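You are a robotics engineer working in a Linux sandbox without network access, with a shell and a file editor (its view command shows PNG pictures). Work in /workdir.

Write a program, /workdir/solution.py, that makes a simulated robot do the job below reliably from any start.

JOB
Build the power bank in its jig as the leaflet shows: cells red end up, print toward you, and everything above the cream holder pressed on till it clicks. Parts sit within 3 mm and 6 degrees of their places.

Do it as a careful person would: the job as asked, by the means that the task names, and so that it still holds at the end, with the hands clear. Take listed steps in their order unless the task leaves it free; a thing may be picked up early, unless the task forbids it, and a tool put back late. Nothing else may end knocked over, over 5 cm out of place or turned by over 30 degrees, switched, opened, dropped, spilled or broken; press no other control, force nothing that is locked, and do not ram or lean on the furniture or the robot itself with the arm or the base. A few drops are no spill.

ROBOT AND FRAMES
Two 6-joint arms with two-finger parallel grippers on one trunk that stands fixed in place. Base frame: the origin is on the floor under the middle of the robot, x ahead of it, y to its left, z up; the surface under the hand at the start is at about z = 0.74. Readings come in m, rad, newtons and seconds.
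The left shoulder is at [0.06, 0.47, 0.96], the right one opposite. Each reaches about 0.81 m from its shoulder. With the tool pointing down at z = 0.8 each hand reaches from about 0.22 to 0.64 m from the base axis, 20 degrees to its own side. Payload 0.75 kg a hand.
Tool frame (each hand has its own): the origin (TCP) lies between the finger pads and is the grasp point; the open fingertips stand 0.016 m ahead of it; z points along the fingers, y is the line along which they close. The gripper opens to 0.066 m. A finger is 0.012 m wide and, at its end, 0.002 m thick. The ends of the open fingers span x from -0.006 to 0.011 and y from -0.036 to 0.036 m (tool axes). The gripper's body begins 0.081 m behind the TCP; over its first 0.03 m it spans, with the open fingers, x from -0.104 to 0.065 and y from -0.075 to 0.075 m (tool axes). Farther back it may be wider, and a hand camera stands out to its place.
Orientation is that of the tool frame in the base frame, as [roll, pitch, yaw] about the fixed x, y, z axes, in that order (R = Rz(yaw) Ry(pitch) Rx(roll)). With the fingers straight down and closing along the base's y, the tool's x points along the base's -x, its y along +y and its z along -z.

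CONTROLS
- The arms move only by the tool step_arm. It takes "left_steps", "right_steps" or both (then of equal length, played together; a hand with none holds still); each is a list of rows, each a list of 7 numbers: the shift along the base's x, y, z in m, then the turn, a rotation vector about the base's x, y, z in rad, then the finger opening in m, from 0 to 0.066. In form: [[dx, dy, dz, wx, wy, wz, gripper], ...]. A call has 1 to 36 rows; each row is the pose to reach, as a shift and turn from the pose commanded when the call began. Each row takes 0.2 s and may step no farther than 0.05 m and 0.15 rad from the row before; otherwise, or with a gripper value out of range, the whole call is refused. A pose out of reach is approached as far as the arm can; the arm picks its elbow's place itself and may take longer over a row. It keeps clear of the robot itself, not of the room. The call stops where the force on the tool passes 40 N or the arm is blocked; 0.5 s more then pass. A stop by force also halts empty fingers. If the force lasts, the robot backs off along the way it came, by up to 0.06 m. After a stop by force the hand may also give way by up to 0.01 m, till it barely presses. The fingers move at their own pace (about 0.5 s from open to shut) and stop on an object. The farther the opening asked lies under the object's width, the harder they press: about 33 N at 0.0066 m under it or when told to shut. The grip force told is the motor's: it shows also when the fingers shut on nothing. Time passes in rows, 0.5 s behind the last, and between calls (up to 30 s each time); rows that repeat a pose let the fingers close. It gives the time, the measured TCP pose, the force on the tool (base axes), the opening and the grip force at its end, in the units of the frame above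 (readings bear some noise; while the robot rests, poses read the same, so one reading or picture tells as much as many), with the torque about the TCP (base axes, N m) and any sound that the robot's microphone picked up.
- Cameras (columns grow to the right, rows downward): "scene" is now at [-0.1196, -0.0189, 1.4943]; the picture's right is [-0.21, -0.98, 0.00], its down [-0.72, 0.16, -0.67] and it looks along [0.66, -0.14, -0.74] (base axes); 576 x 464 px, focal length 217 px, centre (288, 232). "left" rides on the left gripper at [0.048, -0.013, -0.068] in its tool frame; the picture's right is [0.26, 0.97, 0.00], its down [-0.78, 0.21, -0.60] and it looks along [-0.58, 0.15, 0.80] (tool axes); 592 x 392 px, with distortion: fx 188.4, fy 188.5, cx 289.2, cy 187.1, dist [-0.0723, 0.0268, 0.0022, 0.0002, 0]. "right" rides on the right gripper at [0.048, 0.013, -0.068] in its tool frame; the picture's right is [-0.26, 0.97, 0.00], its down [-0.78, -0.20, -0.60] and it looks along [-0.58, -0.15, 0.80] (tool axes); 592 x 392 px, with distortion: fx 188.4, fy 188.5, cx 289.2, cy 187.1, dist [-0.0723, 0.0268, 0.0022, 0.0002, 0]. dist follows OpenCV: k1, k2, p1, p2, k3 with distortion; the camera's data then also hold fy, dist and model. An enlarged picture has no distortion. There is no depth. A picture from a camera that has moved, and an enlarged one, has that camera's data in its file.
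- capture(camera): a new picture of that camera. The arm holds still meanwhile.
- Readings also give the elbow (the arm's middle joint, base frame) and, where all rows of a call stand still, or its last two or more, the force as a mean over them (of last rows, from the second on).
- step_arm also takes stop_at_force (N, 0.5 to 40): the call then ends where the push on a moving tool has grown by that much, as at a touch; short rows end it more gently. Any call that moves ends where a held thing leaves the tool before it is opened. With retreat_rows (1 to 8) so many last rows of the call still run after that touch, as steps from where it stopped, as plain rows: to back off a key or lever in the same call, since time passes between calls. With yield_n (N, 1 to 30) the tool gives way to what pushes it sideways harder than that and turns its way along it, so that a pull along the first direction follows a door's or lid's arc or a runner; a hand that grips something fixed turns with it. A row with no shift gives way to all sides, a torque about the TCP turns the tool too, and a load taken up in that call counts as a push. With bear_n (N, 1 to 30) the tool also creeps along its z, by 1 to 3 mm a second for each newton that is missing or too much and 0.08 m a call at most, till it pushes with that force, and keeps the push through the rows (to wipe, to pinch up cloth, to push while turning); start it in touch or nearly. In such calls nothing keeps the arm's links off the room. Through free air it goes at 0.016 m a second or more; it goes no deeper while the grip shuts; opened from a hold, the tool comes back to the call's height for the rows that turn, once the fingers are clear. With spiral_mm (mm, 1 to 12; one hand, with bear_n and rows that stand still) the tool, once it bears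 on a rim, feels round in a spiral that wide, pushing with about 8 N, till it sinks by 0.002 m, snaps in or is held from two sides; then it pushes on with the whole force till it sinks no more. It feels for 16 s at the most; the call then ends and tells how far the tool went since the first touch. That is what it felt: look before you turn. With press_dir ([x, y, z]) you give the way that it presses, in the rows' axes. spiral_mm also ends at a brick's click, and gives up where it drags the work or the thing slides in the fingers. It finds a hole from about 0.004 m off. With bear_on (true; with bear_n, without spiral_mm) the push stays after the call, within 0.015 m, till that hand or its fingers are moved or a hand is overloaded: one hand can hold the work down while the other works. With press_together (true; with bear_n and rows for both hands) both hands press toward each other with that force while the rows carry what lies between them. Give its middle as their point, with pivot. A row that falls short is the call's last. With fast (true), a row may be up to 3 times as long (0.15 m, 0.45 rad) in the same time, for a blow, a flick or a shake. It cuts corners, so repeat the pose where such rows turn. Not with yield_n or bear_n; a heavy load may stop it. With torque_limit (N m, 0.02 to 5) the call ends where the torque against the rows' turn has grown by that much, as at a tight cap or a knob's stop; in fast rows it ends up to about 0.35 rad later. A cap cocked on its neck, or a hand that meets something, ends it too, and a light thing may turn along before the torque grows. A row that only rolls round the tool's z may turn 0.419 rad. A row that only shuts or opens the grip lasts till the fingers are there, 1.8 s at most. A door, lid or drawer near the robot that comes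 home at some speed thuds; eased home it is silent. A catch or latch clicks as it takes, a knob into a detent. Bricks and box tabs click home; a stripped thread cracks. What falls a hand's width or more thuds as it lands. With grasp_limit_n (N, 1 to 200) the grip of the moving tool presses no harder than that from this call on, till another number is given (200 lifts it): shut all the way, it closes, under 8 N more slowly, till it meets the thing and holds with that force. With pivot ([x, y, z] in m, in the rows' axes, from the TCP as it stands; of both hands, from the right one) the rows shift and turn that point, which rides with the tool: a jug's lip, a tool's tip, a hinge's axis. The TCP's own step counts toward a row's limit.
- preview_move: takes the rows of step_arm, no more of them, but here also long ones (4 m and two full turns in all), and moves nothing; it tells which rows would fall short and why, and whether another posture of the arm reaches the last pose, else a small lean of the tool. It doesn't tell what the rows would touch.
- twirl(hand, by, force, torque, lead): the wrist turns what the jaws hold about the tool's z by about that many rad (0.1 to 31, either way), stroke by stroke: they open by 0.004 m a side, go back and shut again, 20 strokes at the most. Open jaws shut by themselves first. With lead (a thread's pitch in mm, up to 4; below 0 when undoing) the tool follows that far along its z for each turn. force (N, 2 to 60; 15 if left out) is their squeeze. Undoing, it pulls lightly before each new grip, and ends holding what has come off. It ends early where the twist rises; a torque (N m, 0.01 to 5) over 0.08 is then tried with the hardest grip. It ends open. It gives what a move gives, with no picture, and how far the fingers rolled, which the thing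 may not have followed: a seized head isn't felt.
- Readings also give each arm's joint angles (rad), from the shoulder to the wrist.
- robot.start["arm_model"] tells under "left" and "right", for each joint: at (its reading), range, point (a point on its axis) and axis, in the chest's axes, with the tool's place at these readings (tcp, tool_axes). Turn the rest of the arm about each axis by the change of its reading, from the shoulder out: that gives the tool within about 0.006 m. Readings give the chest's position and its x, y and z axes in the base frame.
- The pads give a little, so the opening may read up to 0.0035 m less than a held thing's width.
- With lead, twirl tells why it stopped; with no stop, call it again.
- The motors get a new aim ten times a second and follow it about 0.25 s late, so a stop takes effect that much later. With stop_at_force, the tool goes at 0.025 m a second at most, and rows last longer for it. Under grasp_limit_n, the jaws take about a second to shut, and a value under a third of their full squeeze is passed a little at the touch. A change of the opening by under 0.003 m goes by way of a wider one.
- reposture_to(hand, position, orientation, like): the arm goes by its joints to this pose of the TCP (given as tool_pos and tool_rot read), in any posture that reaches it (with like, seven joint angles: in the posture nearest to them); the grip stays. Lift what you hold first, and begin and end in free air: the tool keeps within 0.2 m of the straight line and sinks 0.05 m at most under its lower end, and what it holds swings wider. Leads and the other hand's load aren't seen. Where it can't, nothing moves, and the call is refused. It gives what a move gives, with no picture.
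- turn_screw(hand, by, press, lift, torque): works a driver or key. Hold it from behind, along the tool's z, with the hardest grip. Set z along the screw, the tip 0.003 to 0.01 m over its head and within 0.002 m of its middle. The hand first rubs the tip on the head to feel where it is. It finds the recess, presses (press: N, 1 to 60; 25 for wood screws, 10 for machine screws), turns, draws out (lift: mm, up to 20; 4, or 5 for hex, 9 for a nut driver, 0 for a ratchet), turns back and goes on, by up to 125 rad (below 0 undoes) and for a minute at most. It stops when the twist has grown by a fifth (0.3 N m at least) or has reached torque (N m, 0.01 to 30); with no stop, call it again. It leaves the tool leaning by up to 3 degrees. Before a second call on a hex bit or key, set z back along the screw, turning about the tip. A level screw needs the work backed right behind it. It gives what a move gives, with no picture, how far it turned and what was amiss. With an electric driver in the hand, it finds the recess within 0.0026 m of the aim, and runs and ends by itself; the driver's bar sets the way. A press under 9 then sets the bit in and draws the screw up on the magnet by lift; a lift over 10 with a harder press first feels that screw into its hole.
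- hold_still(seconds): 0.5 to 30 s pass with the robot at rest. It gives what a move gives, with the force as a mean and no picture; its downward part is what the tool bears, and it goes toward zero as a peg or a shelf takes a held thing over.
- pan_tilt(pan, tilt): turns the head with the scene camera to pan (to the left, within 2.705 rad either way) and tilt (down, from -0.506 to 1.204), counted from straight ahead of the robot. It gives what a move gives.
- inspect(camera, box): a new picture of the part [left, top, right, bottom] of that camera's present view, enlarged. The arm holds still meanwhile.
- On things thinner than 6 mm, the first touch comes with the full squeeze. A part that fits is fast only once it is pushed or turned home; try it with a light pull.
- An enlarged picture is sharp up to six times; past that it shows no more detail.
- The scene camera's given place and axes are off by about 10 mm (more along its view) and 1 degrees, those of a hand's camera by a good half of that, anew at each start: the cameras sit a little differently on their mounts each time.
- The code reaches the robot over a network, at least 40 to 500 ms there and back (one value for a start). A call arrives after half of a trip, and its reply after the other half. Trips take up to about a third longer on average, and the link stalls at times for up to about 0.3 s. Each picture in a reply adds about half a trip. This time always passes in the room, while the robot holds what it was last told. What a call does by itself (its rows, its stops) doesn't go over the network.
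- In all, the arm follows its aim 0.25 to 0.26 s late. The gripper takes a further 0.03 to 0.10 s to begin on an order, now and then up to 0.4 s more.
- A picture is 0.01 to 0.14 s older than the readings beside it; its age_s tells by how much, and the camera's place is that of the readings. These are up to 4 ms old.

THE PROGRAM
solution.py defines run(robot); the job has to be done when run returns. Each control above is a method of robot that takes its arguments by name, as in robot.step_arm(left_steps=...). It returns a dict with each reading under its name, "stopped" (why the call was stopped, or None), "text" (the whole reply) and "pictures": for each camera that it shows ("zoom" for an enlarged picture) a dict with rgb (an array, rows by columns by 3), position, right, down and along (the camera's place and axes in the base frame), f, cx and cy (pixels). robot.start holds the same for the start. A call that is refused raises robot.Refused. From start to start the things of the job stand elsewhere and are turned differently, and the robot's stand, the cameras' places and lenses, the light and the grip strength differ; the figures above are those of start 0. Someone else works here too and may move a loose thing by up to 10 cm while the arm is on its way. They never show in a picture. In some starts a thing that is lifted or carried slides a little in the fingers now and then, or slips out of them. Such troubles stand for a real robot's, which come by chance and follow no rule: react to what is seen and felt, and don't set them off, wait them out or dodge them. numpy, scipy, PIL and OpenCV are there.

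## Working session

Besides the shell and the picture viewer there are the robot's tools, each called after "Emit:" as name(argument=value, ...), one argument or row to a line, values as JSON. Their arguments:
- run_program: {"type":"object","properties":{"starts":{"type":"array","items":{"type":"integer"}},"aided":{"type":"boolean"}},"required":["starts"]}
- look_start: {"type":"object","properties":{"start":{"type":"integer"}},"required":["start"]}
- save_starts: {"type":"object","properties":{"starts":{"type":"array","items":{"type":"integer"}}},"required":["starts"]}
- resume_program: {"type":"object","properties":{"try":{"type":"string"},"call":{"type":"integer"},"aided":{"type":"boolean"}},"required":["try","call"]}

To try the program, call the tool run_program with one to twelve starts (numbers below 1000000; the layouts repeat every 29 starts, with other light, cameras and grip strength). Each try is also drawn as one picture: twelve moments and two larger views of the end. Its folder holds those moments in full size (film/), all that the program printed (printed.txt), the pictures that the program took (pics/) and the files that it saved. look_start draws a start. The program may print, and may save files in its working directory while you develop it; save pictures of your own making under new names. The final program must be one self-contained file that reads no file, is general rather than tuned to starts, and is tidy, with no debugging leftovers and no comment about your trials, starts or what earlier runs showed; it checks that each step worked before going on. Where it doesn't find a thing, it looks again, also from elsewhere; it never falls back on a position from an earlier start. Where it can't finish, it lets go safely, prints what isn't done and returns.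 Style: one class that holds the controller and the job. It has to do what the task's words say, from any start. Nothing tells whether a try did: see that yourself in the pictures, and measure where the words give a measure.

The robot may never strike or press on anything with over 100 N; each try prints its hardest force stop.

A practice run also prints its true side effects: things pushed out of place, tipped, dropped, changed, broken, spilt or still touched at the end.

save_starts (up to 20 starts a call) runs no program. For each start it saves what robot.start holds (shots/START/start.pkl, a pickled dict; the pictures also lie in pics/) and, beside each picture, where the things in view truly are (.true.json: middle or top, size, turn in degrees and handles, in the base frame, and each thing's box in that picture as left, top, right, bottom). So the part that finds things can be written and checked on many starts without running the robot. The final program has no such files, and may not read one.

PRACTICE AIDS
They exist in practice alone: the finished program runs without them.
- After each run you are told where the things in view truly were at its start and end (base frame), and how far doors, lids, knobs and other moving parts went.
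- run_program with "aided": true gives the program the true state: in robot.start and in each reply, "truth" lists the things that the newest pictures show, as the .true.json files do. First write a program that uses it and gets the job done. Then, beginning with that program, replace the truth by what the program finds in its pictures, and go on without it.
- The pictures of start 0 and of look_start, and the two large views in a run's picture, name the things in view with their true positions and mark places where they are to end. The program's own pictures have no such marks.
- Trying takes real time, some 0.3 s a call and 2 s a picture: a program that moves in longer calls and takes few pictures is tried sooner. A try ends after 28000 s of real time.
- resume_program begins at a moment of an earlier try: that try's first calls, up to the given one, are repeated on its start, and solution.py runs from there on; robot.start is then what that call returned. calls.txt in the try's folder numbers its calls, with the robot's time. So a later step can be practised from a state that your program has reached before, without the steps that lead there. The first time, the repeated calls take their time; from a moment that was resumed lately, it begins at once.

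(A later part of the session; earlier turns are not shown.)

View /workdir/pics/a.png

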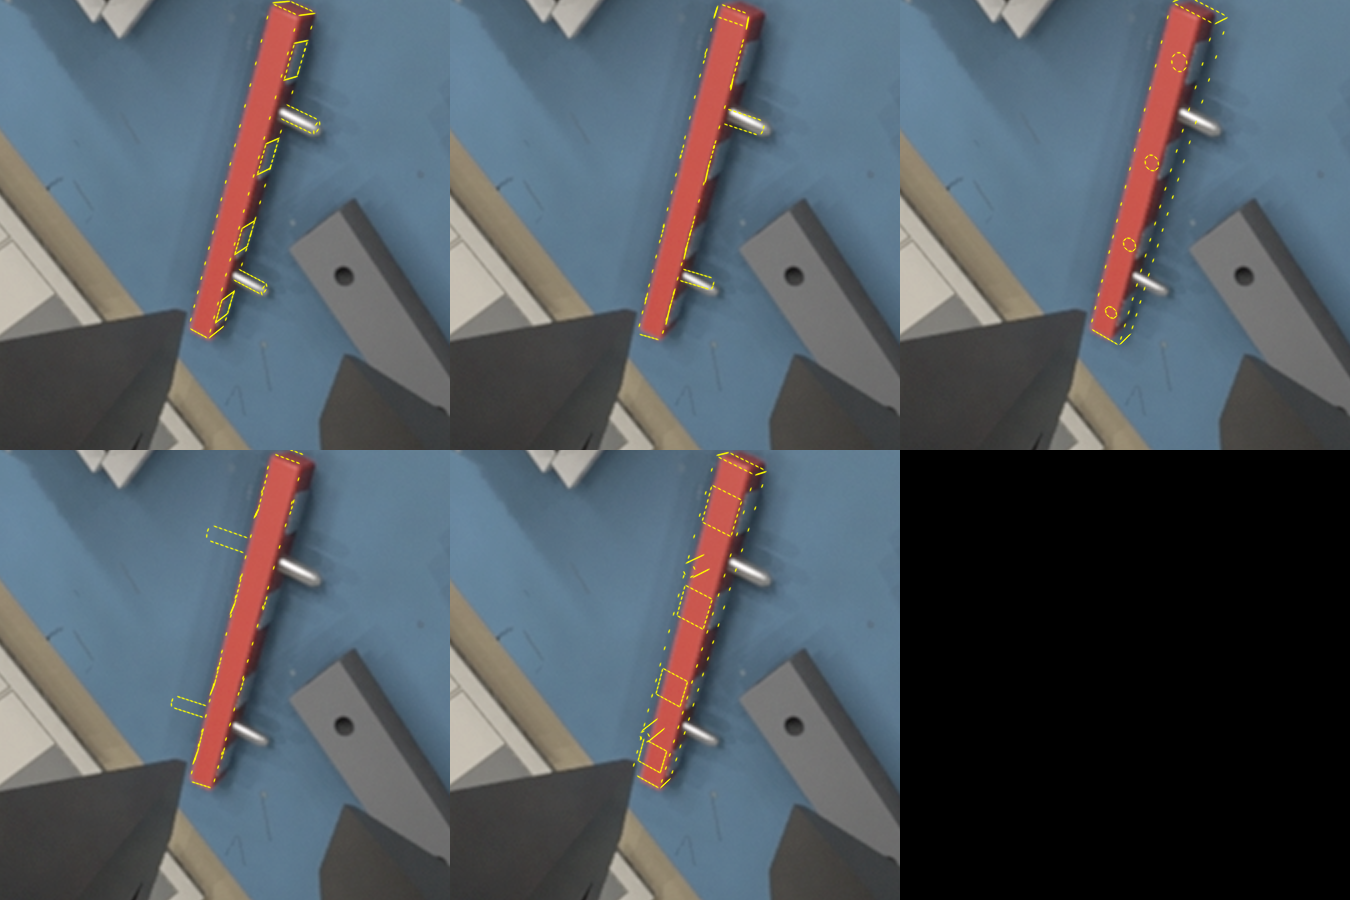

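```bash
cd /workdir; wc -l src/*.py
```

```text
    83 src/a_pose.py
   201 src/b_shapes.py
     9 src/build.py
   206 src/c_vision.py
   171 src/c_zcolour.py
   127 src/d_arm.py
   174 src/e_parts.py
   410 src/f_job.py
   194 src/g_plan.py
   352 src/h_handle.py
   180 src/i_survey.py
    81 src/j_job.py
  2188 total
```

```bash
cd /workdir/src; cat h_handle.py
```

```text
    # ------------------------------------------------------------ handling parts

    def come_to(self, arm, *tools):
        """Travels to the first of some tool poses, in the posture that serves best for all of them."""
        joints = self.postures(arm, tools[0])
        costs = self.reach_costs(arm, *tools) + 0.1 * np.nan_to_num(np.abs(joints - arm.joints).sum(1))
        if not np.isfinite(costs.min()):
            raise Snag("out of the %s arm's reach" % arm.name)
        self.travel(arm, joints[costs.argmin()])

    def clear_above(self, arm, tool, joints, least=0.0):
        """The lowest pose straight over a tool pose at which the hand and its load are clear of all things."""
        tools = shifted(tool, np.outer(np.arange(least, 0.125, 0.005), Z))
        joints = self.posture_near(arm, tools, joints)
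        reached = np.minimum.accumulate(leeway(joints)) > 0.05
        return tools[np.where(reached, np.minimum(self.arm_gaps(arm, np.nan_to_num(joints), self.obstacles()), 0.018), -1).argmax()]

    def come_over(self, arm, *tools):
        """Like come_to, but the last stretch between other things leads straight down."""
        above = self.clear_above(arm, tools[0], self.postures(arm, tools[0])[self.reach_costs(arm, *tools).argmin()])
        self.come_to(arm, above, *tools)
        if above[2, 3] > tools[0][2, 3]:
            self.glide(arm, tools[0], 6 * MM)

    def rise(self, arm, least):
        self.glide(arm, self.clear_above(arm, self.tool(arm), arm.joints, least))

    def find_in_hand(self, arm, swing=np.zeros(3)):
        """Measures how the held thing sits between the fingers, which may have failed to swing it round."""
        thing, tool = arm.held, self.tool(arm)
        cover = turned(spread([1.5 * MM, 0.4 * MM, 1.5 * MM], [0.05, 0.06, 0.03]), tool[:3, :3]) + spread(0.01 * np.linalg.norm(swing), 0)
        cover[3:, 3:] += 0.5 * np.outer(swing, swing)
        pic = self.look_at(arm, thing)
        found = track(thing.part.shape, thing.pose, pic, about(cover, thing.pose, carry(tool, PAD)), ASTRAY)
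        self.trace("in hand", found, thing.pose, tool)  #D
        if found.match > 0.4:
            self.put(thing, found.pose)
            self.face(thing, pic)

    def grasp(self, arm, thing, pick, doubt):
        """Comes up to a thing, takes aim by the hand's camera and closes the fingers on it."""
        body, back = thing.part.shape, pose(at=-RUN_IN * Z)
        grasp, width, opening = pick.aim, pick.width, pick.opening
        self.grip(arm, opening)
        self.come_to(arm, thing.pose @ grasp @ back, thing.pose @ grasp, shifted(thing.pose @ grasp, LIFT * Z))
        anchor, cover = thing.pose, about(doubt, thing.pose, carry(thing.pose, thing.part.middle))
        found = track(body, anchor, self.look_at(arm, thing), cover, SLID)
        self.trace("far", found, anchor)  #D
        if found.match < 0.5:
            if self.on_stack(thing):
                self.forget(thing)
            raise Snag("the %s is not where it was" % thing.part.name)
        self.put(thing, found.pose)
        near = pose(at=-0.016 * Z)
        self.glide(arm, thing.pose @ grasp @ near)
        found = locate(body, thing.pose, self.look_at(arm, thing), found.cover + spread(0.3 * MM, 0.005))
        self.trace("near", found, thing.pose)  #D
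        self.put(thing, found.pose)
        self.settle(arm, thing.pose @ grasp @ near, 1.8 * MM, tries=2)
        self.glide(arm, thing.pose @ grasp, 4 * MM)
        self.settle(arm, thing.pose @ grasp, 1.4 * MM)
        self.trace("at", None, thing.pose @ grasp, self.tool(arm))  #D
        self.grip(arm, 0)
        print("   opening %.1f for %.1f" % (arm.opening / MM, width / MM))  #D
        if not width - max(4.5 * MM, 0.1 * width) < arm.opening < max(width + 2.5 * MM, opening - 2 * SPARES[2]):
            self.relax(arm)
            self.let_go(arm, opening)
            raise Snag("the fingers missed the %s" % thing.part.name)
        tool, aimed = self.tool(arm), thing.pose @ grasp
        centred = shifted(aimed @ inverse(pick.grasp), tool[:3, 1] * (tool[:3, 1] @ (tool[:3, 3] - aimed[:3, 3])))
        arm.held, arm.grasp, arm.grip_width = thing, inverse(centred) @ tool, width

    def let_go(self, arm, opening, away=RUN_IN):
        """Opens the fingers and draws them back."""
        tool, arm.held = self.tool(arm), None
        self.grip(arm, opening)
        self.glide(arm, tool @ pose(at=-away * Z))

    def pick_up(self, thing, pick):
        self.park(self.other(pick.arm))
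        self.grasp(pick.arm, thing, pick, spread(2.5 * MM, 0.04))
        self.rise(pick.arm, LIFT)
        self.find_in_hand(pick.arm, thing.pose[:3, :3] @ offset(pick.aim, pick.grasp)[3:])

    def set_down(self, arm, goal):
        thing, tool = arm.held, goal @ arm.grasp
        self.come_to(arm, shifted(tool, 0.025 * Z), tool)
        self.glide(arm, shifted(tool, 5 * MM * Z))
        self.settle(arm, shifted(tool, 5 * MM * Z), 2.5 * MM, tries=2)
        self.glide(arm, shifted(tool, -3 * MM * Z), 2 * MM, learn=False)
        self.trace("down", None, goal, thing.pose)  #D
        at = shifted(goal, (thing.pose[:3, 3] - goal[:3, 3]) * [1, 1, 0])
        self.let_go(arm, arm.grip_width + 2 * SPARES[2])
        thing.pose = at

    def rest(self, arm, aside=False):
        """Sets the held thing down in the safest way that there is."""
        part, solids = arm.held.part, self.obstacles()
        for attitudes in (part.rests, part.attitudes):
            for spot in (self.free_spot(part, each) for each in ((arm, None) if aside else (None, arm))):
                goals, costs = self.rest_costs(arm, self.resting_places(part, spot, attitudes), solids)
                if np.isfinite(costs.min()):
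                    return self.set_down(arm, goals[costs.argmin()])
        raise Snag("there is no place to set down the %s" % part.name)

    def rake(self, thing, stroke):
        """Draws a thing nearer with the shut fingertips."""
        arm = stroke.arm
        self.park(self.other(arm))
        self.grip(arm, 0)
        self.come_over(arm, shifted(stroke.first, 0.025 * Z), stroke.first)
        found = locate(thing.part.shape, thing.pose, self.look_at(arm, thing), spread(2.5 * MM, 0.03))
        step = carry(found.pose, thing.part.middle) - carry(thing.pose, thing.part.middle)
        self.trace("rake", found, thing.pose)  #D
        self.forget(thing)
        self.glide(arm, shifted(stroke.first, step), 4 * MM)
        self.settle(arm, shifted(stroke.first, step), 1.5 * MM)
        self.glide(arm, shifted(stroke.last, step), 4 * MM, learn=False)
        self.glide(arm, shifted(self.tool(arm), 0.04 * Z))

    def make_way(self, thing, seat, cost):
        """Sets aside a loose thing that makes another one hard to take or to seat; tells whether there was one."""
        ends = np.array([thing.pose[:3, 3], seat[:3, 3]])
        reaches = [(np.linalg.norm(each.pose[:3, 3] - ends, axis=1).min() - 2 * each.part.size.max(), each) for each in self.loose() if each is not thing]
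        for _, blocker in sorted((pair for pair in reaches if pair[0] < 0.04), key=lambda pair: pair[0])[:4]:
            self.forget(blocker)
            eased = self.best_pick(thing, self.chart(thing, seat).values).cost
            self.things.append(blocker)
            if eased < cost - 10:
                part, solids = blocker.part, self.obstacles(blocker)
                values = [self.pick_table(arm, part, self.resting_places(part, self.free_spot(part, arm)), solids)[0].min((0, 1)) for arm in self.arms]
                pick = self.best_pick(blocker, values + part.costs)
                print("  blocker", part.name, "%.1f -> %.1f, %.1f" % (cost, eased, pick.cost))  #D
                if pick.cost < cost - eased:
                    self.pick_up(blocker, pick)
                    self.rest(pick.arm, aside=True)
                    return True
        return False

    def hand_over(self, giver, pick):
        thing, taker = giver.held, self.other(giver)
        tool = pick.goal @ giver.grasp
        self.come_to(giver, tool, tool @ pose(at=-RUN_IN * Z))
        self.relax(giver)
        self.find_in_hand(giver)
        self.grasp(taker, thing, pick, spread(2.5 * MM, 0.03))
        giver.held = None
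        self.let_go(giver, giver.grip_width + 2 * SPARES[1], 0.06)
        self.find_in_hand(taker)
        self.park(giver)

    def fetch(self, thing, seat):
        """Gets a thing into a hand in such a way that it can be seated; tells the hand and the pose to aim for."""
        chart = self.chart(thing, seat)
        print("  chart", chart.values.min(1).round(1))  #D
        for _ in range(8):
            arm = next((arm for arm in self.arms if arm.held), None)
            if arm is None:
                pick = self.best_pick(thing, chart.values)
                print("  pick", round(pick.cost, 1), *([pick.arm.name, carry(pick.grasp, PAD) * 1e3, pick.width] if pick.cost < 1e9 else []))  #D
                if pick.cost > AWKWARD and self.make_way(thing, seat, pick.cost):
                    chart = self.chart(thing, seat)
                    continue
                stroke = self.best_rake(thing) if pick.cost > chart.values.min() + AWKWARD else Record(cost=np.inf)
                if stroke.cost < pick.cost - AWKWARD:
                    self.rake(thing, stroke)
                    raise Snag("the %s lay too far off and has been drawn nearer" % thing.part.name)
                if not np.isfinite(pick.cost):
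                    raise Snag("there is no way to take the %s" % thing.part.name)
                self.pick_up(thing, pick)
                continue
            move = self.best_move(arm, chart)
            print("  move", arm.name, move.action, round(move.cost, 1))  #D
            if move.action == "seat":
                return arm, move.goal
            if move.action == "rest":
                self.set_down(arm, move.goal)
            else:
                self.hand_over(arm, move)
        raise Snag("the %s does not get into a fit grasp" % thing.part.name)

    # ------------------------------------------------------------ seating parts

    def stack(self, but=None):
        return joined((BASE, EYE), *[(thing.part.shape, thing.pose) for thing in self.things if thing.seated and thing is not but])

    def on_stack(self, thing):
        """Whether a thing lies on what is in the jig."""
        free = all(thing is not arm.held for arm in self.arms)
        return free and (np.abs(carry(thing.pose, thing.part.middle)[:2]) < BASE.size[:2] / 2 + 5 * MM).all()

    def watch(self, arm, target):
        """Sets a free hand's camera to look at a place on the jig from the side."""
        solids = self.obstacles(arm=arm)
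        joints = np.vstack([self.vantages(arm, target, distance, (55 * DEG, 75 * DEG)) for distance in (0.17, 0.21, 0.26)])
        eyes = (self.tool(arm, joints) @ arm.eye)[:, :3, 3]
        upright = (self.tool(arm, joints) @ arm.eye)[:, 2, 1]
        costs = 20 * np.linalg.norm(eyes - target, axis=1) + 0.15 * np.abs(joints - arm.joints).sum(1) + upright + 2 * unit(eyes - target)[:, 0] * -arm.signs[0]
        joints = joints[np.argsort(costs)[:80]]
        free = self.arm_gaps(arm, joints, solids) > 0.014
        if free.any():
            self.travel(arm, joints[free.argmax()])
            self.relax(arm)

    def register(self, arm, thing, seat):
        """A picture of a thing at its seat, by which the arm's frame is also set right against the stack."""
        frame = np.vstack([carry(seat, thing.part.points), seat[:3, 3] + 0.035 * np.array([X, -X, Y, -Y])])
        pic = self.look_at(arm, thing, frame)
        hiders, pic.blockers = pic.blockers, placed(*pic.hands, (thing.part.shape, thing.pose)).planes
        cover = about(spread(1.2 * MM, 0.005), EYE, seat[:3, 3])
        found = track(self.stack(thing), EYE, pic, cover, (2 * MM, 0.04))
        self.trace("stack " + arm.name, found, EYE, None, seat[:3, 3])  #D
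        if found.match > 0.4 and found.seen > 40:
            arm.base, pic.pose, cover = inverse(found.pose) @ arm.base, inverse(found.pose) @ pic.pose, found.cover
            if arm.held:
                thing.pose = inverse(found.pose) @ thing.pose
        pic.blockers, pic.cover = hiders, cover + about(spread(0.1 * MM, 0.001), EYE, seat[:3, 3])
        return pic

    def measure(self, arms, thing, seat, cover, *doubts):
        """Measures a thing against the stack with the hands' cameras; tells how well the best picture matches."""
        best = 0
        for arm in arms:
            pic = self.register(arm, thing, seat)
            found = track(thing.part.shape, thing.pose, pic, cover, *doubts)
            self.trace("  thing", found, thing.pose)  #D
            best = max(best, found.match)
            if found.match > 0.45:
                self.put(thing, found.pose)
                cover = found.cover
        return best

    @staticmethod
    def bearings(arm):
        """The level directions outward from an arm to the jig, and across."""
        outward = unit(-arm.base[:3, 3] * [1, 1, 0])
        return np.array([outward, np.cross(Z, outward)])

    def tool_over(self, arm, goal, height, aside=(0, 0), sloping=1.0):
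        """The tool's pose that has the held thing so high over its goal, and aside along the arm's bearings."""
        return nudged(goal, np.r_[aside @ self.bearings(arm) + height * Z, sloping * self.slope(arm, arm.held.part)]) @ arm.grasp

    def foot(self, arm, goal):
        """How far aside of its goal and how high over it the held thing is."""
        step = arm.held.pose[:3, 3] - goal[:3, 3]
        return self.bearings(arm) @ step, step[2]

    def clicked(self, thing):
        return thing.part.clicks and not self.owed

    def slide(self, arm, goal, entry, floor, aside):
        """Lands the held thing short of an opening, far corner first, and slides it outward till it drops in.

        Tells whether it went in, and the places that it swept."""
        thing, part = arm.held, arm.held.part
        ready = self.tool_over(arm, goal, entry + 5 * MM, aside - [part.short, 0])
        self.glide(arm, ready, 4 * MM)
        miss = self.settle(arm, ready, [0.8 * MM, 0.8 * MM, 3 * MM], inverse(arm.grasp)[:3, 3], 3, thing.part.size.max())
        before = self.foot(arm, goal)
        tools = [self.tool_over(arm, goal, entry - down * MM, [aside[0] - short * part.short, before[0][1]], sloping) for down, short, sloping in STROKE]
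        reply = self.follow(arm, self.posture_near(arm, np.array(tools), arm.joints), learn=False)
        at, height = self.foot(arm, goal)
        print("   peck", self.robot.n, (aside * 1e3).round(1), round(miss, 1), (np.r_[before] * 1e3).round(1), (np.r_[at, height] * 1e3).round(1), (offset(goal, thing.pose)[3:] * 1e3).round(), reply[arm.name + "_force"])  #D
        if floor < height < entry - 2.5 * MM and not self.clicked(thing):
            reply = self.glide(arm, self.tool_over(arm, goal, floor or -1.5 * MM, at / 2, 0), 2.5 * MM, learn=False)
            height = self.foot(arm, goal)[1]
            print("   sunk", (np.r_[self.foot(arm, goal)] * 1e3).round(1), (offset(goal, arm.held.pose)[3:] * 1e3).round(), reply[arm.name + "_force"])  #D
        if self.clicked(thing) or height < min(max(floor + 4 * MM, entry - 7 * MM), max(entry - 2.5 * MM, floor)):
            return True, None
        self.glide(arm, self.tool_over(arm, goal, entry + 9 * MM, at), 5 * MM, learn=False)
        return False, np.linspace(before[0], at, 7)

    def jab(self, arm, goal, entry, floor, aside):
        """Lands the held thing right on a tight opening and bears down on it.

        It may stick there however little it went in, so it is not lifted again; this tells the same as slide."""
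        thing, foot = arm.held, inverse(arm.grasp)[:3, 3]
        self.alight(arm, self.tool_over(arm, goal, entry, aside), foot, 0.45 * MM, thing.part.size.max())
        self.bear_down(arm, foot, bearable(thing.part, goal[:3, 3]), lambda _: self.clicked(thing) or self.foot(arm, goal)[1] < floor)
        print("   jab", self.robot.n, (np.r_[self.foot(arm, goal)] * 1e3).round(1), (offset(goal, thing.pose)[3:] * 1e3).round())  #D
        return True, None

    def enter(self, arm, goal, seat, entry, floor):
        """Leads the held thing past a rim and down to a height, trying the likeliest places first."""
        thing, tight = arm.held, arm.held.part is PLUG
        spots = np.mgrid[-4:4.1:0.25, -3:3.1:0.25].reshape(2, -1).T * MM
        chances = 1 / (1 + np.square(spots / MM).sum(1)) ** 2
        viewers = [arm]
        for attempt in range(12):
            if attempt == (0 if tight else 3):
                self.watch(self.other(arm), seat[:3, 3] + (entry + 0.01) * Z)
                viewers.append(self.other(arm))
            if attempt in (0, 1, 3, 6, 9):
                self.measure(viewers, thing, seat, about(spread(0.8 * MM, 0.015), thing.pose, carry(self.tool(arm), PAD)), SLID)
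            entered, tried = (self.jab if tight else self.slide)(arm, goal, entry, floor, spots[chances.argmax()])
            if entered:
                return
            chances *= 1 - 0.7 * np.exp(-np.square((spots - tried[:, None]) / (0.8 * MM)).sum(2).min(0))
        raise Snag("the %s does not enter its seat" % thing.part.name)

    def insert(self, arm, goal, seat):
        """Leads the held thing into its seat as far as there is room for the fingers, and lets it go."""
        part, opening = arm.held.part, arm.grip_width + 2 * SPARES[0]
        heights = np.linspace(*part.release, 9)
        gaps = hand_gaps(np.array([self.tool_over(arm, goal, height, sloping=0) for height in heights]), opening, self.obstacles())
        lowest = heights[np.argmax(gaps > min(0.5 * MM, gaps.max() - 0.1 * MM))]
        print("   lowest", lowest, (gaps * 1e3).round(1))  #D
        self.come_over(arm, self.tool_over(arm, goal, part.entries[0] + HOVER), self.tool_over(arm, goal, part.release.mean(), sloping=0))
        for entry, floor in zip(part.entries, [*part.entries[1:] + HOVER, lowest]):
            self.enter(arm, goal, seat, entry, floor)
        self.let_go(arm, arm.opening + 3.3 * MM if gaps.max() < MM else opening, 0.03)

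    def press(self, arm, thing, point, boldness):
        """Presses on a point of a thing with the shut fingertips till no click is owed, unless the point is covered."""
        part, point = thing.part, carry(thing.pose, point)
        tilt, way, roll = np.mgrid[25:66:8, -40:41:10, 0:360:90].reshape(3, -1) * DEG
        tools, tips = fingertip_poses(point, way + np.arctan2(*(point - arm.base[:3, 3])[1::-1]), tilt, roll)
        costs = self.reach_costs(arm, shifted(tools, 0.015 * Z), shifted(tools, -4 * MM * Z)).min(-1) + 0.3 * (1 - np.cos(roll))
        costs += gap_cost(hand_gaps(shifted(tools, 4 * MM * Z), 0, self.obstacles(arm=arm))) + 2 * np.abs(tilt - (0 if part is LID else self.press_tilt))
        if np.isfinite(costs.min()):
            tool, tip = tools[costs.argmin()], tips[costs.argmin()]
            self.rise(arm, 0.015)
            self.grip(arm, 0)
            self.come_to(arm, shifted(tool, 0.015 * Z), tool)
            self.register(arm, thing, thing.pose)
            print("   press", part.name, (point * 1e3).round(), "tilt %.0f roll %.0f" % (tilt[costs.argmin()] / DEG, roll[costs.argmin()] / DEG))  #D
            self.alight(arm, tool, tip, 0.8 * MM)
            self.bear_down(arm, tip, boldness * bearable(part, point), lambda share: share > part.firm and not self.owed)
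            self.dip(arm, -0.02)

    @staticmethod
    def seat_near(thing, seat):
        """The seat, turned as the thing is."""
        like = seat @ thing.part.turns
        return like[np.linalg.norm(offset(like, thing.pose)[:, 3:], axis=1).argmin()]

    def inspect_seat(self, arm, thing, seat):
        """Makes sure that a thing that was let go lies in its seat, and tells how high over it."""
        part, seat = thing.part, self.seat_near(thing, seat)
        thing.pose, best = shifted(seat, np.clip(thing.pose[2, 3] - seat[2, 3], 0, 0.006) / 2 * Z * (not self.clicked(thing))), 0
        for viewer in (arm, self.other(arm)):
            if viewer is not arm:
                self.watch(viewer, carry(seat, part.middle))
            match = self.measure((viewer,), thing, seat, spread([0.7 * MM, 0.7 * MM, 3 * MM], 0.03), *(() if self.clicked(thing) else (SLID, ASTRAY)))
            step, best = offset(seat, thing.pose), max(best, match)
            print("   seated %.2f" % match, (step * 1e3).round(1))  #D
            near = np.linalg.norm(step[:2]) < 2.5 * MM and step[2] < part.deepest and np.linalg.norm(step[3:5]) < 10 * DEG
            if match > 0.45 and near or self.clicked(thing):
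                return step[2]
        if best < 0.45:
            self.forget(thing)
        raise Snag("the %s is not in its seat" % part.name)
```

```bash
cd /workdir/src; cat j_job.py; cat e_parts.py
```

```text
    # ------------------------------------------------------------ the job

    def secure(self, arm, thing, seat):
        """Makes sure that a thing lies in its seat, and presses it home."""
        part, height = thing.part, self.inspect_seat(arm, thing, seat)
        for boldness in BOLDNESS:
            for point in part.presses:
                if not self.clicked(thing) and (height > PROUD or part.clicks and not self.popped):
                    self.press(arm, thing, point, boldness)
                    height = self.inspect_seat(arm, thing, seat)
        if height > PROUD + 0.5 * MM and not self.clicked(thing):
            raise Snag("the %s does not go home" % part.name)
        thing.pose, thing.seated = self.seat_near(thing, seat), True
        self.built.append(thing)

    def mend(self, boldness=1.0):
        """Presses on the seated parts, the latest first, till those that came loose have clicked again."""
        for thing in self.built[::-1]:
            for point in thing.part.presses:
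                if self.owed and thing.part.clicks:
                    with suppress(Snag):
                        self.press(self.nearer, thing, point, boldness)

    def choose(self, part, seat):
        """The loose part that is best to take next, looked at from near by; first any that went astray on the stack."""
        scene = self.survey(part)
        things = self.loose(part)
        if not things:
            raise Snag("no %s is to be seen" % part.name)
        for thing in filter(self.on_stack, things):
            return thing
        if len(things) > 1:
            chart = self.chart(things[0], seat)
            things.sort(key=lambda thing: self.best_pick(thing, chart.values).cost + 2 * thing.mishaps)
        self.examine(things[0], scene)
        return things[0]

    def mount(self, part, seat):
        """Finds a part, brings it to its seat and makes it fast there."""
        thing = self.choose(part, seat)
        try:
            arm, goal = self.fetch(thing, seat)
        finally:
            thing.mishaps += 1
        self.insert(arm, goal, seat)
        self.secure(arm, thing, seat)
        self.mend()

    def free_hands(self):
        """Sets down what a hand still holds."""
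        for arm in sorted(self.arms, key=lambda arm: arm.held is not None):
            for _ in range(3):
                try:
                    self.rise(arm, 0.02)
                    if arm.held:
                        self.rest(arm)
                    self.park(arm)
                    break
                except Snag as snag:
                    print("Snag: %s." % snag)

    def steps(self):
        """The parts and their seats in the leaflet's order; of the cells, those far from the nearer arm come first."""
        cells = sorted(CELL.seats, key=lambda seat: -np.linalg.norm(seat[:3, 3] - self.nearer.home[:3, 3]))
        return [(part, seat) for part in PARTS for seat in (cells if part is CELL else part.seats)]

    def step(self, part, seat):
        self.popped, self.owed = self.owed, self.owed + part.clicks
        for arm in self.arms:
            arm.declined = arm.declined[:0]
        for _ in range(TRIES):
            try:
                self.mount(part, seat)
                return True
            except Snag as snag:
                print("Snag: %s." % snag)
                self.free_hands()
            finally:
                for arm in self.arms:
                    arm.base = arm.home
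        return False
# ---------------------------------------------------------------- the station and the parts
# The station's frame has its origin on the mat under the middle of the jig, x to the robot's right,
# y away from it and z up. A part's frame lies the same way when it is seated, with z = 0 at its foot.

TABLE = -8 * MM
AREA = np.array([(-0.6, -0.45), (0.6, 0.18)])
CELL_SPOTS = [(x, y) for y in (22, -22) for x in (-39, -13, 13, 39)]
PORTS = (-37, -17, 3)

BASE = shape(
    box(116, 68, (3.6, 22), "black", 0.1), *[bore(x, y, 22, 19.05) for x, y in CELL_SPOTS],
    *[rod(x, 0, (22, 56), 7.6, "black", 0, (1,)) + rod(x, 0, (56, 68), 4.5, "black", 0, ()) for x in (-52.5, 52.5)])
STATION = shape(
    box(800, (-215, 105), (-8, -0.1), "mat", 1),
    *[box(x, 84, (0, 3.3), "silver", 0.1) for x in both_sides(63.6, 72)],
    *[box(x, y, (0, 3.3), "silver", 0.1) for x in both_sides(30, 63.6) for y in both_sides(38.9, 46)],
    *[box(around(-282, 196), around(y, 32), (0, 16), "grey", 0.3) for y in (-110, -175)],
    *[box(around(-190, 84), around(y, 20), (0, 14), "grey", 0.3) + bore(-216, y, 14, 5.7) + bore(-164, y, 14, 5.7) for y in (20, -40)],
    box(around(-70, 80), around(-160, 26), (0, 10), "grey", 0.3), window(-70, -160, 10, 25.2, 5.7),
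    box(around(45, 32), around(-160, 26), (0, 10), "grey", 0.3), window(45, -160, 10, 14, 5.2),
    *[box(around(x, 26), around(-170, 20), (0, 12), "grey", 0.3) + window(x, -170, 12, 13.3, 5.6) for x in (115, 160, 205)],
    *[box(around(x, 7), around(-15, 70), (0, 7), "black", 0.3) for x in (-361, -309)],
    box(116, 68, (3.6, 22), "black", 0.1), *[bore(x, y, 22, 19.05) for x, y in CELL_SPOTS])
MAT, FIXTURES = shape(STATION.solids[:1]), shape(STATION.solids[1:])
# The table, the leaflet and the walls; in the robot's frame, the platform that bears the arms and the room that the robot keeps round it.
ROOM = shape(*[box(*spans, None)[-1:] for spans in ((1800, (-700, 400), (-200, -8)), ((-262, 245), (121, 220), (-8, 330)),
                                                    ((-900, -700), (-700, 400), (-8, 900)), (1800, (290, 400), (-8, 900)))])
WALLS = shape(ROOM.solids[1:])
PLATFORM = shape(box((-300, 170), 1300, (775, 840), None)[-1:])
BODY = shape(box((-300, 188), 1300, (700, 850), None)[-1:], *[box((-30, 150), around(y, 180), (700, 1000), None)[-1:] for y in (-470, 470)])

SHAPES = dict(
    cell=shape(rod(0, 0, (0, 65), 18.5, "teal", 2.5), patch(20, 20, (55.5, 61.5), "red"), disc(65.15, 13.9, "red"), disc(65.15, 6.6, "silver"), patch(14, 14, 1, None, True)),
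    holder=shape(box(114, 66, (0, 7), "cream"), box(39.8, 13.9, (7, 16.8), "cream"), window(0, 0, 16.8, 25, 5.2),
                 *[bore(x, y, 7, 19.9) for x, y in CELL_SPOTS], *[bore(x, 0, 7, 5.7) for x in (-52.5, 52.5)],
                 *[bore(x, y, 7, 4.5) for x in (-26, 26) for y in (-22, 22)]),
    rail=shape(box(100, 12, (12.5, 21), "red", 0.8), *[rod(x, 0, (0.4, 12.5), 3.8, "silver", 1, (-1,)) for x in (-26, 26)],
               *[window(x, 0, 12.2, 9, 9, -1, "silver") + bore(x, 0, 21, 4) for x in (-39, -13, 13, 39)]),
    board=shape(box(96, 27, (7.1, 8.6), "green"), box(24, 4.5, (0, 7.1), "black"),
                *[box(around(x, 14.4), 7, (8.6, 23), "silver") + window(x, 0, 23, 12.7, 4.9) for x in PORTS],
                box(around(24, 18), 7.7, (8.6, 15.7), "black"), box(around(41.8, 6.5), 6.5, (8.6, 13.1), "silver"),
                rod(41.8, 0, (13.1, 24.7), 3.2, "black", 1, (1,))),
    display=shape(box(20, 18, (6.5, 15.5), "white", 0.7), box(12, 3.5, (0, 6.5), "gold", 0.4), window(0, 0, 15.5, 17.8, 15.85, 1, "black"),
                  window(0, -6.4, 15.5, 15.8, 1.4, 1, "azure")),
    shell=shape(*[box(124, y, (0, 88), "slate") for y in both_sides(35, 38)], *[box(x, 76, (0, 88), "slate") for x in both_sides(59, 62)]),
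    lid=shape(box(124, 76, (5, 8), "black", 0.2), box(117, 69, (0, 5), "black"), box(55, around(19.2, 11), (5, 21.5), "black", 3),
              *[window(x, 0, 8, 15.7, 8.5) for x in PORTS], window(23.9, 0, 8, 18.8, 16.5), bore(41.6, 0, 8, 11.8)),
    button=shape(rod(0, 0, (0, 14), 10, "orange", 0.9)),
    plug=shape(box(16, 9, (12, 20), "white", 0.8), box(12, 4.6, (0.5, 12), "white", 0.2)))


ROUND = pose(turn(np.outer(np.arange(0, 360, 15) * DEG, Z)))
HALF_TURN = ROUND[12]
END_OVER_END = pose(turn(np.pi * X), 14 * MM * Z)
BUTTON_END = np.array([(x, y, 14) for x in np.arange(-3, 3.1, 0.5) for y in np.arange(-3, 3.1, 0.5) if np.hypot(x, y) < 3.2]) * MM
STRIPE = np.array([(x, -6.4, 15.5) for x in np.linspace(-7, 7, 15)]) * MM
PRINT = np.array([(x, -38, z) for z in range(44, 62, 2) for x in np.linspace(-30, 30, 100)]) * MM
UPRIGHT, ON_FRONT, ON_BACK, ON_TOP = pose(turn(np.outer(np.array([0, 90, -90, 180]) * DEG, X)))
ON_LEFT, ON_RIGHT = pose(turn(np.outer(np.array([-90, 90]) * DEG, Y)))
# The ways in which a loose part may lie, as turns in degrees from upright.
TILTS = {name: [a * X for a in about_x] + [a * Y for a in about_y] for name, about_x, about_y in (
    ("cell", (0, 90, 180), ()), ("holder", (0,), ()), ("rail", (0, 90, 180), ()), ("board", (0, 30, -30, 130, -130, 180), ()),
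    ("display", (0, 50, -50, 90, -90, 180), (50, -50, 90, -90)), ("shell", (0,), ()), ("lid", (0,), ()), ("button", (0, 90), ()), ("plug", (0, 85, 180), (85,)))}
SPARES = np.array([2.2, 4, 7]) * MM
LEANS = pose(turn(np.outer(np.array([0, 4, 8, 12]) * DEG, X)))
# Where a grasp does not fit as it is, it may be taken higher, or turned about the vertical, or leaning: rise, twist, lean and cost.
EASINGS = [(rise * MM, twist * DEG, lean * DEG, 2 * rise + abs(twist + lean) / 6 + 6 * bool(twist or lean))
           for twist, lean in ((0, 0), (0, 10), (0, -10), (15, 0), (-15, 0), (30, 0), (-30, 0), (45, 0), (-45, 0)) for rise in (0, 1.5, 3)]
# The stroke that finds a way in: how far under the rim, how far short and how much of the slope.
STROKE = ((-2.5, 1, 1), (0, 1, 1), (2, 1, 1), (3.5, 0.8, 1), (5, 0.6, 1), (6, 0.3, 0.9), (7, 0, 0.6), (8, 0, 0.3))
# How far a thing may have slid, or have gone astray: shift and turn.
SLID, ASTRAY = (2.5 * MM, 0.07), (7 * MM, 0.25)
AWKWARD = 24
TRIES = 6
LEVERAGE, BOLDNESS = 0.25, (1, 1.15, 1.5)
RUN_IN, LIFT, HOVER, PROUD = 40 * MM, 40 * MM, 12 * MM, 2 * MM


def gap_cost(gaps):
    return np.where(gaps > -1.2 * MM, 10 * np.exp(-np.maximum(gaps / (1.2 * MM), -1)), np.inf)


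def cheapest(costs, most=25):
    order = np.argsort(costs)[:most]
    return order[np.isfinite(costs[order])]


def pinch(at, axis, width, bite=2, cost=0.0, skews=(0,), angles=range(0, 360, 15), shallow=False):
    """Grasps, from all sides, that close along an axis on a point; the tips pass it by bite.

    In a shallow grasp it is the tips' lowest corner that comes to the point."""
    rows = []
    for angle in angles:
        z = turn(axis * angle * DEG) @ (X if axis is Z else -Z)
        for y in (axis, -axis):
            for skew in skews:
                rot = np.column_stack([np.cross(y, z), y, z]) @ turn(X * skew * DEG)
                tip = TIP_EDGES[int(rot[2, 0] < 0)] if shallow else PAD
                rows.append((pose(rot, np.array(at) * MM + rot @ (bite * MM * Z - tip)), width * MM, cost + 0.1 * abs(skew)))
    return rows


def unlike(turns, tilts, step):
    """The tilts, each turned about the vertical in steps of degrees, but for those that look like an earlier one."""
    kept = []
    for m in (pose(turn(np.outer(np.arange(0, 360, step) * DEG, Z)))[:, None] @ tilts).reshape(-1, 4, 4):
        if not kept or apart(Record(turns=turns), m, np.array(kept)).min() > 4 * DEG:
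            kept.append(m)
    return np.array(kept)


def part(name, seats, entries, release, turns, rests, presses, *pinches, slopes=(0, 0), short=1.8, clicks=True, force=12, firm=0.0, twin=None):
    """What there is to know of a kind of part.

    It has to find its way in at the entries, in mm over the seat; it lands short of them by some mm, its foot sloping by
    so many degrees along x and y. It may be let go between the two heights of release, and is then pressed home at the
    presses, with the force at most and the share firm of it at least. It looks alike after its turns, has the outline of its twin and lies safely on its rests."""
    body = SHAPES[name]
    grasps, widths, costs = map(np.array, zip(*[row for rows in pinches for row in rows]))
    own = placed((body, EYE))
    free, dense = hand_gaps(grasps, widths, own) > -1.2 * MM, surface(body, 3000).points
    for width in set(widths):
        free[widths == width] &= distances(carry(inverse(grasps[widths == width]), dense), placed((fingers_shape(width), EYE)), MM).min(1) > -0.7 * MM
    end_on = (np.linalg.norm(carry(grasps, MOUNT[:3, 3] * [1, 0, 1])[:, :2], axis=1) < 0.018) & (body.size[2] > 3 * body.size[0])
    grasps, widths, costs = grasps[free], widths[free], (costs + 2 * end_on)[free]
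    room = [np.min([hand_gaps(grasps @ pose(at=-back * Z), np.minimum(widths + 2 * spare, WIDEST), own) for back in (0, 0.008, 0.02)], 0) for spare in SPARES]
    attitudes = unlike(turns, pose(turn(np.array(TILTS[name]) * DEG)), 7.5 if body.size.max() > 0.03 else 15)
    return Record(name=name, shape=body, colour=body.solids[0].colour, middle=body.middle, size=body.size, skin=surface(body, 500),
                  points=np.vstack([s.corners for s in body.solids] + [body.edges[::4, :3], surface(body, 150).points]),
                  turns=turns, twin=twin, attitudes=attitudes, rests=unlike(turns, np.array(rests), 15),
                  grasps=grasps, widths=widths, costs=costs, room=np.array(room), passes={},
                  seats=pose(at=np.array(seats) * MM), entries=np.array(entries) * MM, release=np.array(release) * MM,
                  slopes=np.array(slopes) * DEG, short=short * MM, presses=np.array(presses) * MM, clicks=clicks, force=force, firm=firm,
                  deepest=min(release[1] + 1.5, entries[-1] - 0.6) * MM)


HALF, SLANTS = range(0, 181, 15), (-75, -60, -45, 45, 60, 75)
CELL = part("cell", [(x, y, 4) for x, y in CELL_SPOTS], [18], (0, 8), ROUND, [UPRIGHT], [(0, 0, 65)],
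            *[pinch((0, 0, z), X, 18.5, bite, angles=HALF) for z, bite in ((57, 3), (36, 4), (14, 4))],
            slopes=(3, 4), clicks=False, firm=0.35)
HOLDER = part("holder", [(0, 0, 56)], [13], (9.5, 10), ROUND[::12], [UPRIGHT], [(16, 0, 16.8), (-16, 0, 16.8)],
              pinch((0, 0, 13.5), X, 39.8, 1), *[pinch((x, 0, 13.5), Y, 13.9, 1, cost=0.02 * x) for x in (0, 13)],
              short=0.4, clicks=False, firm=0.35)
RAIL = part("rail", [(0, y, 56.8) for y in (-22, 22)], [5.8], (0, 3), ROUND[::12], [ON_FRONT, ON_TOP], [(-26, 0, 21), (26, 0, 21)],
            pinch((44, 0, 18), Y, 12, cost=1, skews=(0, -5, 5)), *[pinch((x, 0, 17.5), Y, 12, cost=0.015 * x) for x in (0, 26)],
            *[pinch((x, 0, 16.7), Z, 8.8, cost=0.015 * x) for x in (0, 13, 41)],
            short=1.2)
BOARD = part("board", [(0, 0, 65.7)], [7], (0, 3), ROUND[:1], [UPRIGHT], [(3, 0, 23)],
             pinch((-17, 0, 19), X, 54.4, 1), *[pinch((x, 0, 17.5), Y, 7, cost=0.015 * abs(x)) for x in PORTS],
             *[pinch((x, 0, 7.85), Y, 27, 4, cost=1) for x in (-30, 30)], *[pinch((x, y, 7.85), Z, 1.5, 1, cost=1.5) for x in (-30, 30) for y in (-9, 9)],
             slopes=(1.5, 5))
DISPLAY = part("display", [(24, 0, 75.4)], [6], (0, 3), ROUND[:1], [ON_FRONT, ON_BACK, ON_TOP, ON_LEFT, ON_RIGHT], [(0, 0, 15.5)],
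               pinch((0, 0, 12), X, 20, 0), pinch((0, 0, 10.5), X, 20, 0, 0.5, angles=SLANTS, shallow=True), pinch((0, 0, 12), Y, 18, 0),
               pinch((0, 0, 2.5), Y, 3.5, cost=1), *[pinch((0, y, 10.7), Z, 9.5, 0, cost=1) for y in (-6, 6)],
               slopes=(3, 5), twin=HALF_TURN)
SHELL = part("shell", [(0, 0, 3.6)], [60, 18.4], (0, 8), ROUND[:1], [UPRIGHT], [(0, -36.5, 88), (0, 36.5, 88)],
             *[pinch((x, y, 79), X, 3, cost=0.03 * abs(y)) for x in (-60.5, 60.5) for y in (-18, 0, 18)],
             *[pinch((x, y, 79), Y, 3, cost=0.03 * abs(x)) for x in (-30, 0, 30) for y in (-36.5, 36.5)],
             twin=HALF_TURN)
LID = part("lid", [(0, 0, 86.6)], [5], (0, 3), ROUND[:1], [UPRIGHT], [(-4, -9, 8), (0, 19.2, 21.5)],
           pinch((0, 19.2, 16), X, 55, 1), *[pinch((x, 19.2, 16), Y, 11, cost=0.02 * abs(x)) for x in (-18, 0, 18)],
           slopes=(1.5, 2), force=18, firm=1)
BUTTON = part("button", [(41.8, 0, 85.3)], [9.2], (0, 5), ROUND, [UPRIGHT, ON_TOP, ON_FRONT], [(0, 0, 14)],
              pinch((0, 0, 10), X, 10, angles=HALF), pinch((0, 0, 5), X, 10, angles=HALF), pinch((0, 0, 7), Z, 14, 1, cost=1, angles=(0,)),
              slopes=(3, 4), twin=END_OVER_END)
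PLUG = part("plug", [(PORTS[i], 0, 83.6) for i in (2, 0, 1)], [5], (0, 4), ROUND[::12], [ON_FRONT, ON_TOP], [(0, 0, 20)],
            pinch((0, 0, 16.5), X, 16, 1), pinch((0, 0, 16.5), X, 16, 0.5, 2, angles=SLANTS, shallow=True), pinch((0, 0, 16), Y, 9, 1),
            pinch((0, 0, 4), Y, 4.7, 1, cost=1), pinch((0, 0, 10), Z, 19.7, 1, cost=1))
PARTS = (CELL, HOLDER, RAIL, BOARD, DISPLAY, SHELL, LID, BUTTON, PLUG)


def bearable(part, point):
    """How hard a seated part may be pressed at a point; what rides on the board must not lever it off its header."""
    return min(part.force, LEVERAGE / max(abs(point[0]), MM)) if part in (DISPLAY, BUTTON, PLUG) else part.force
```

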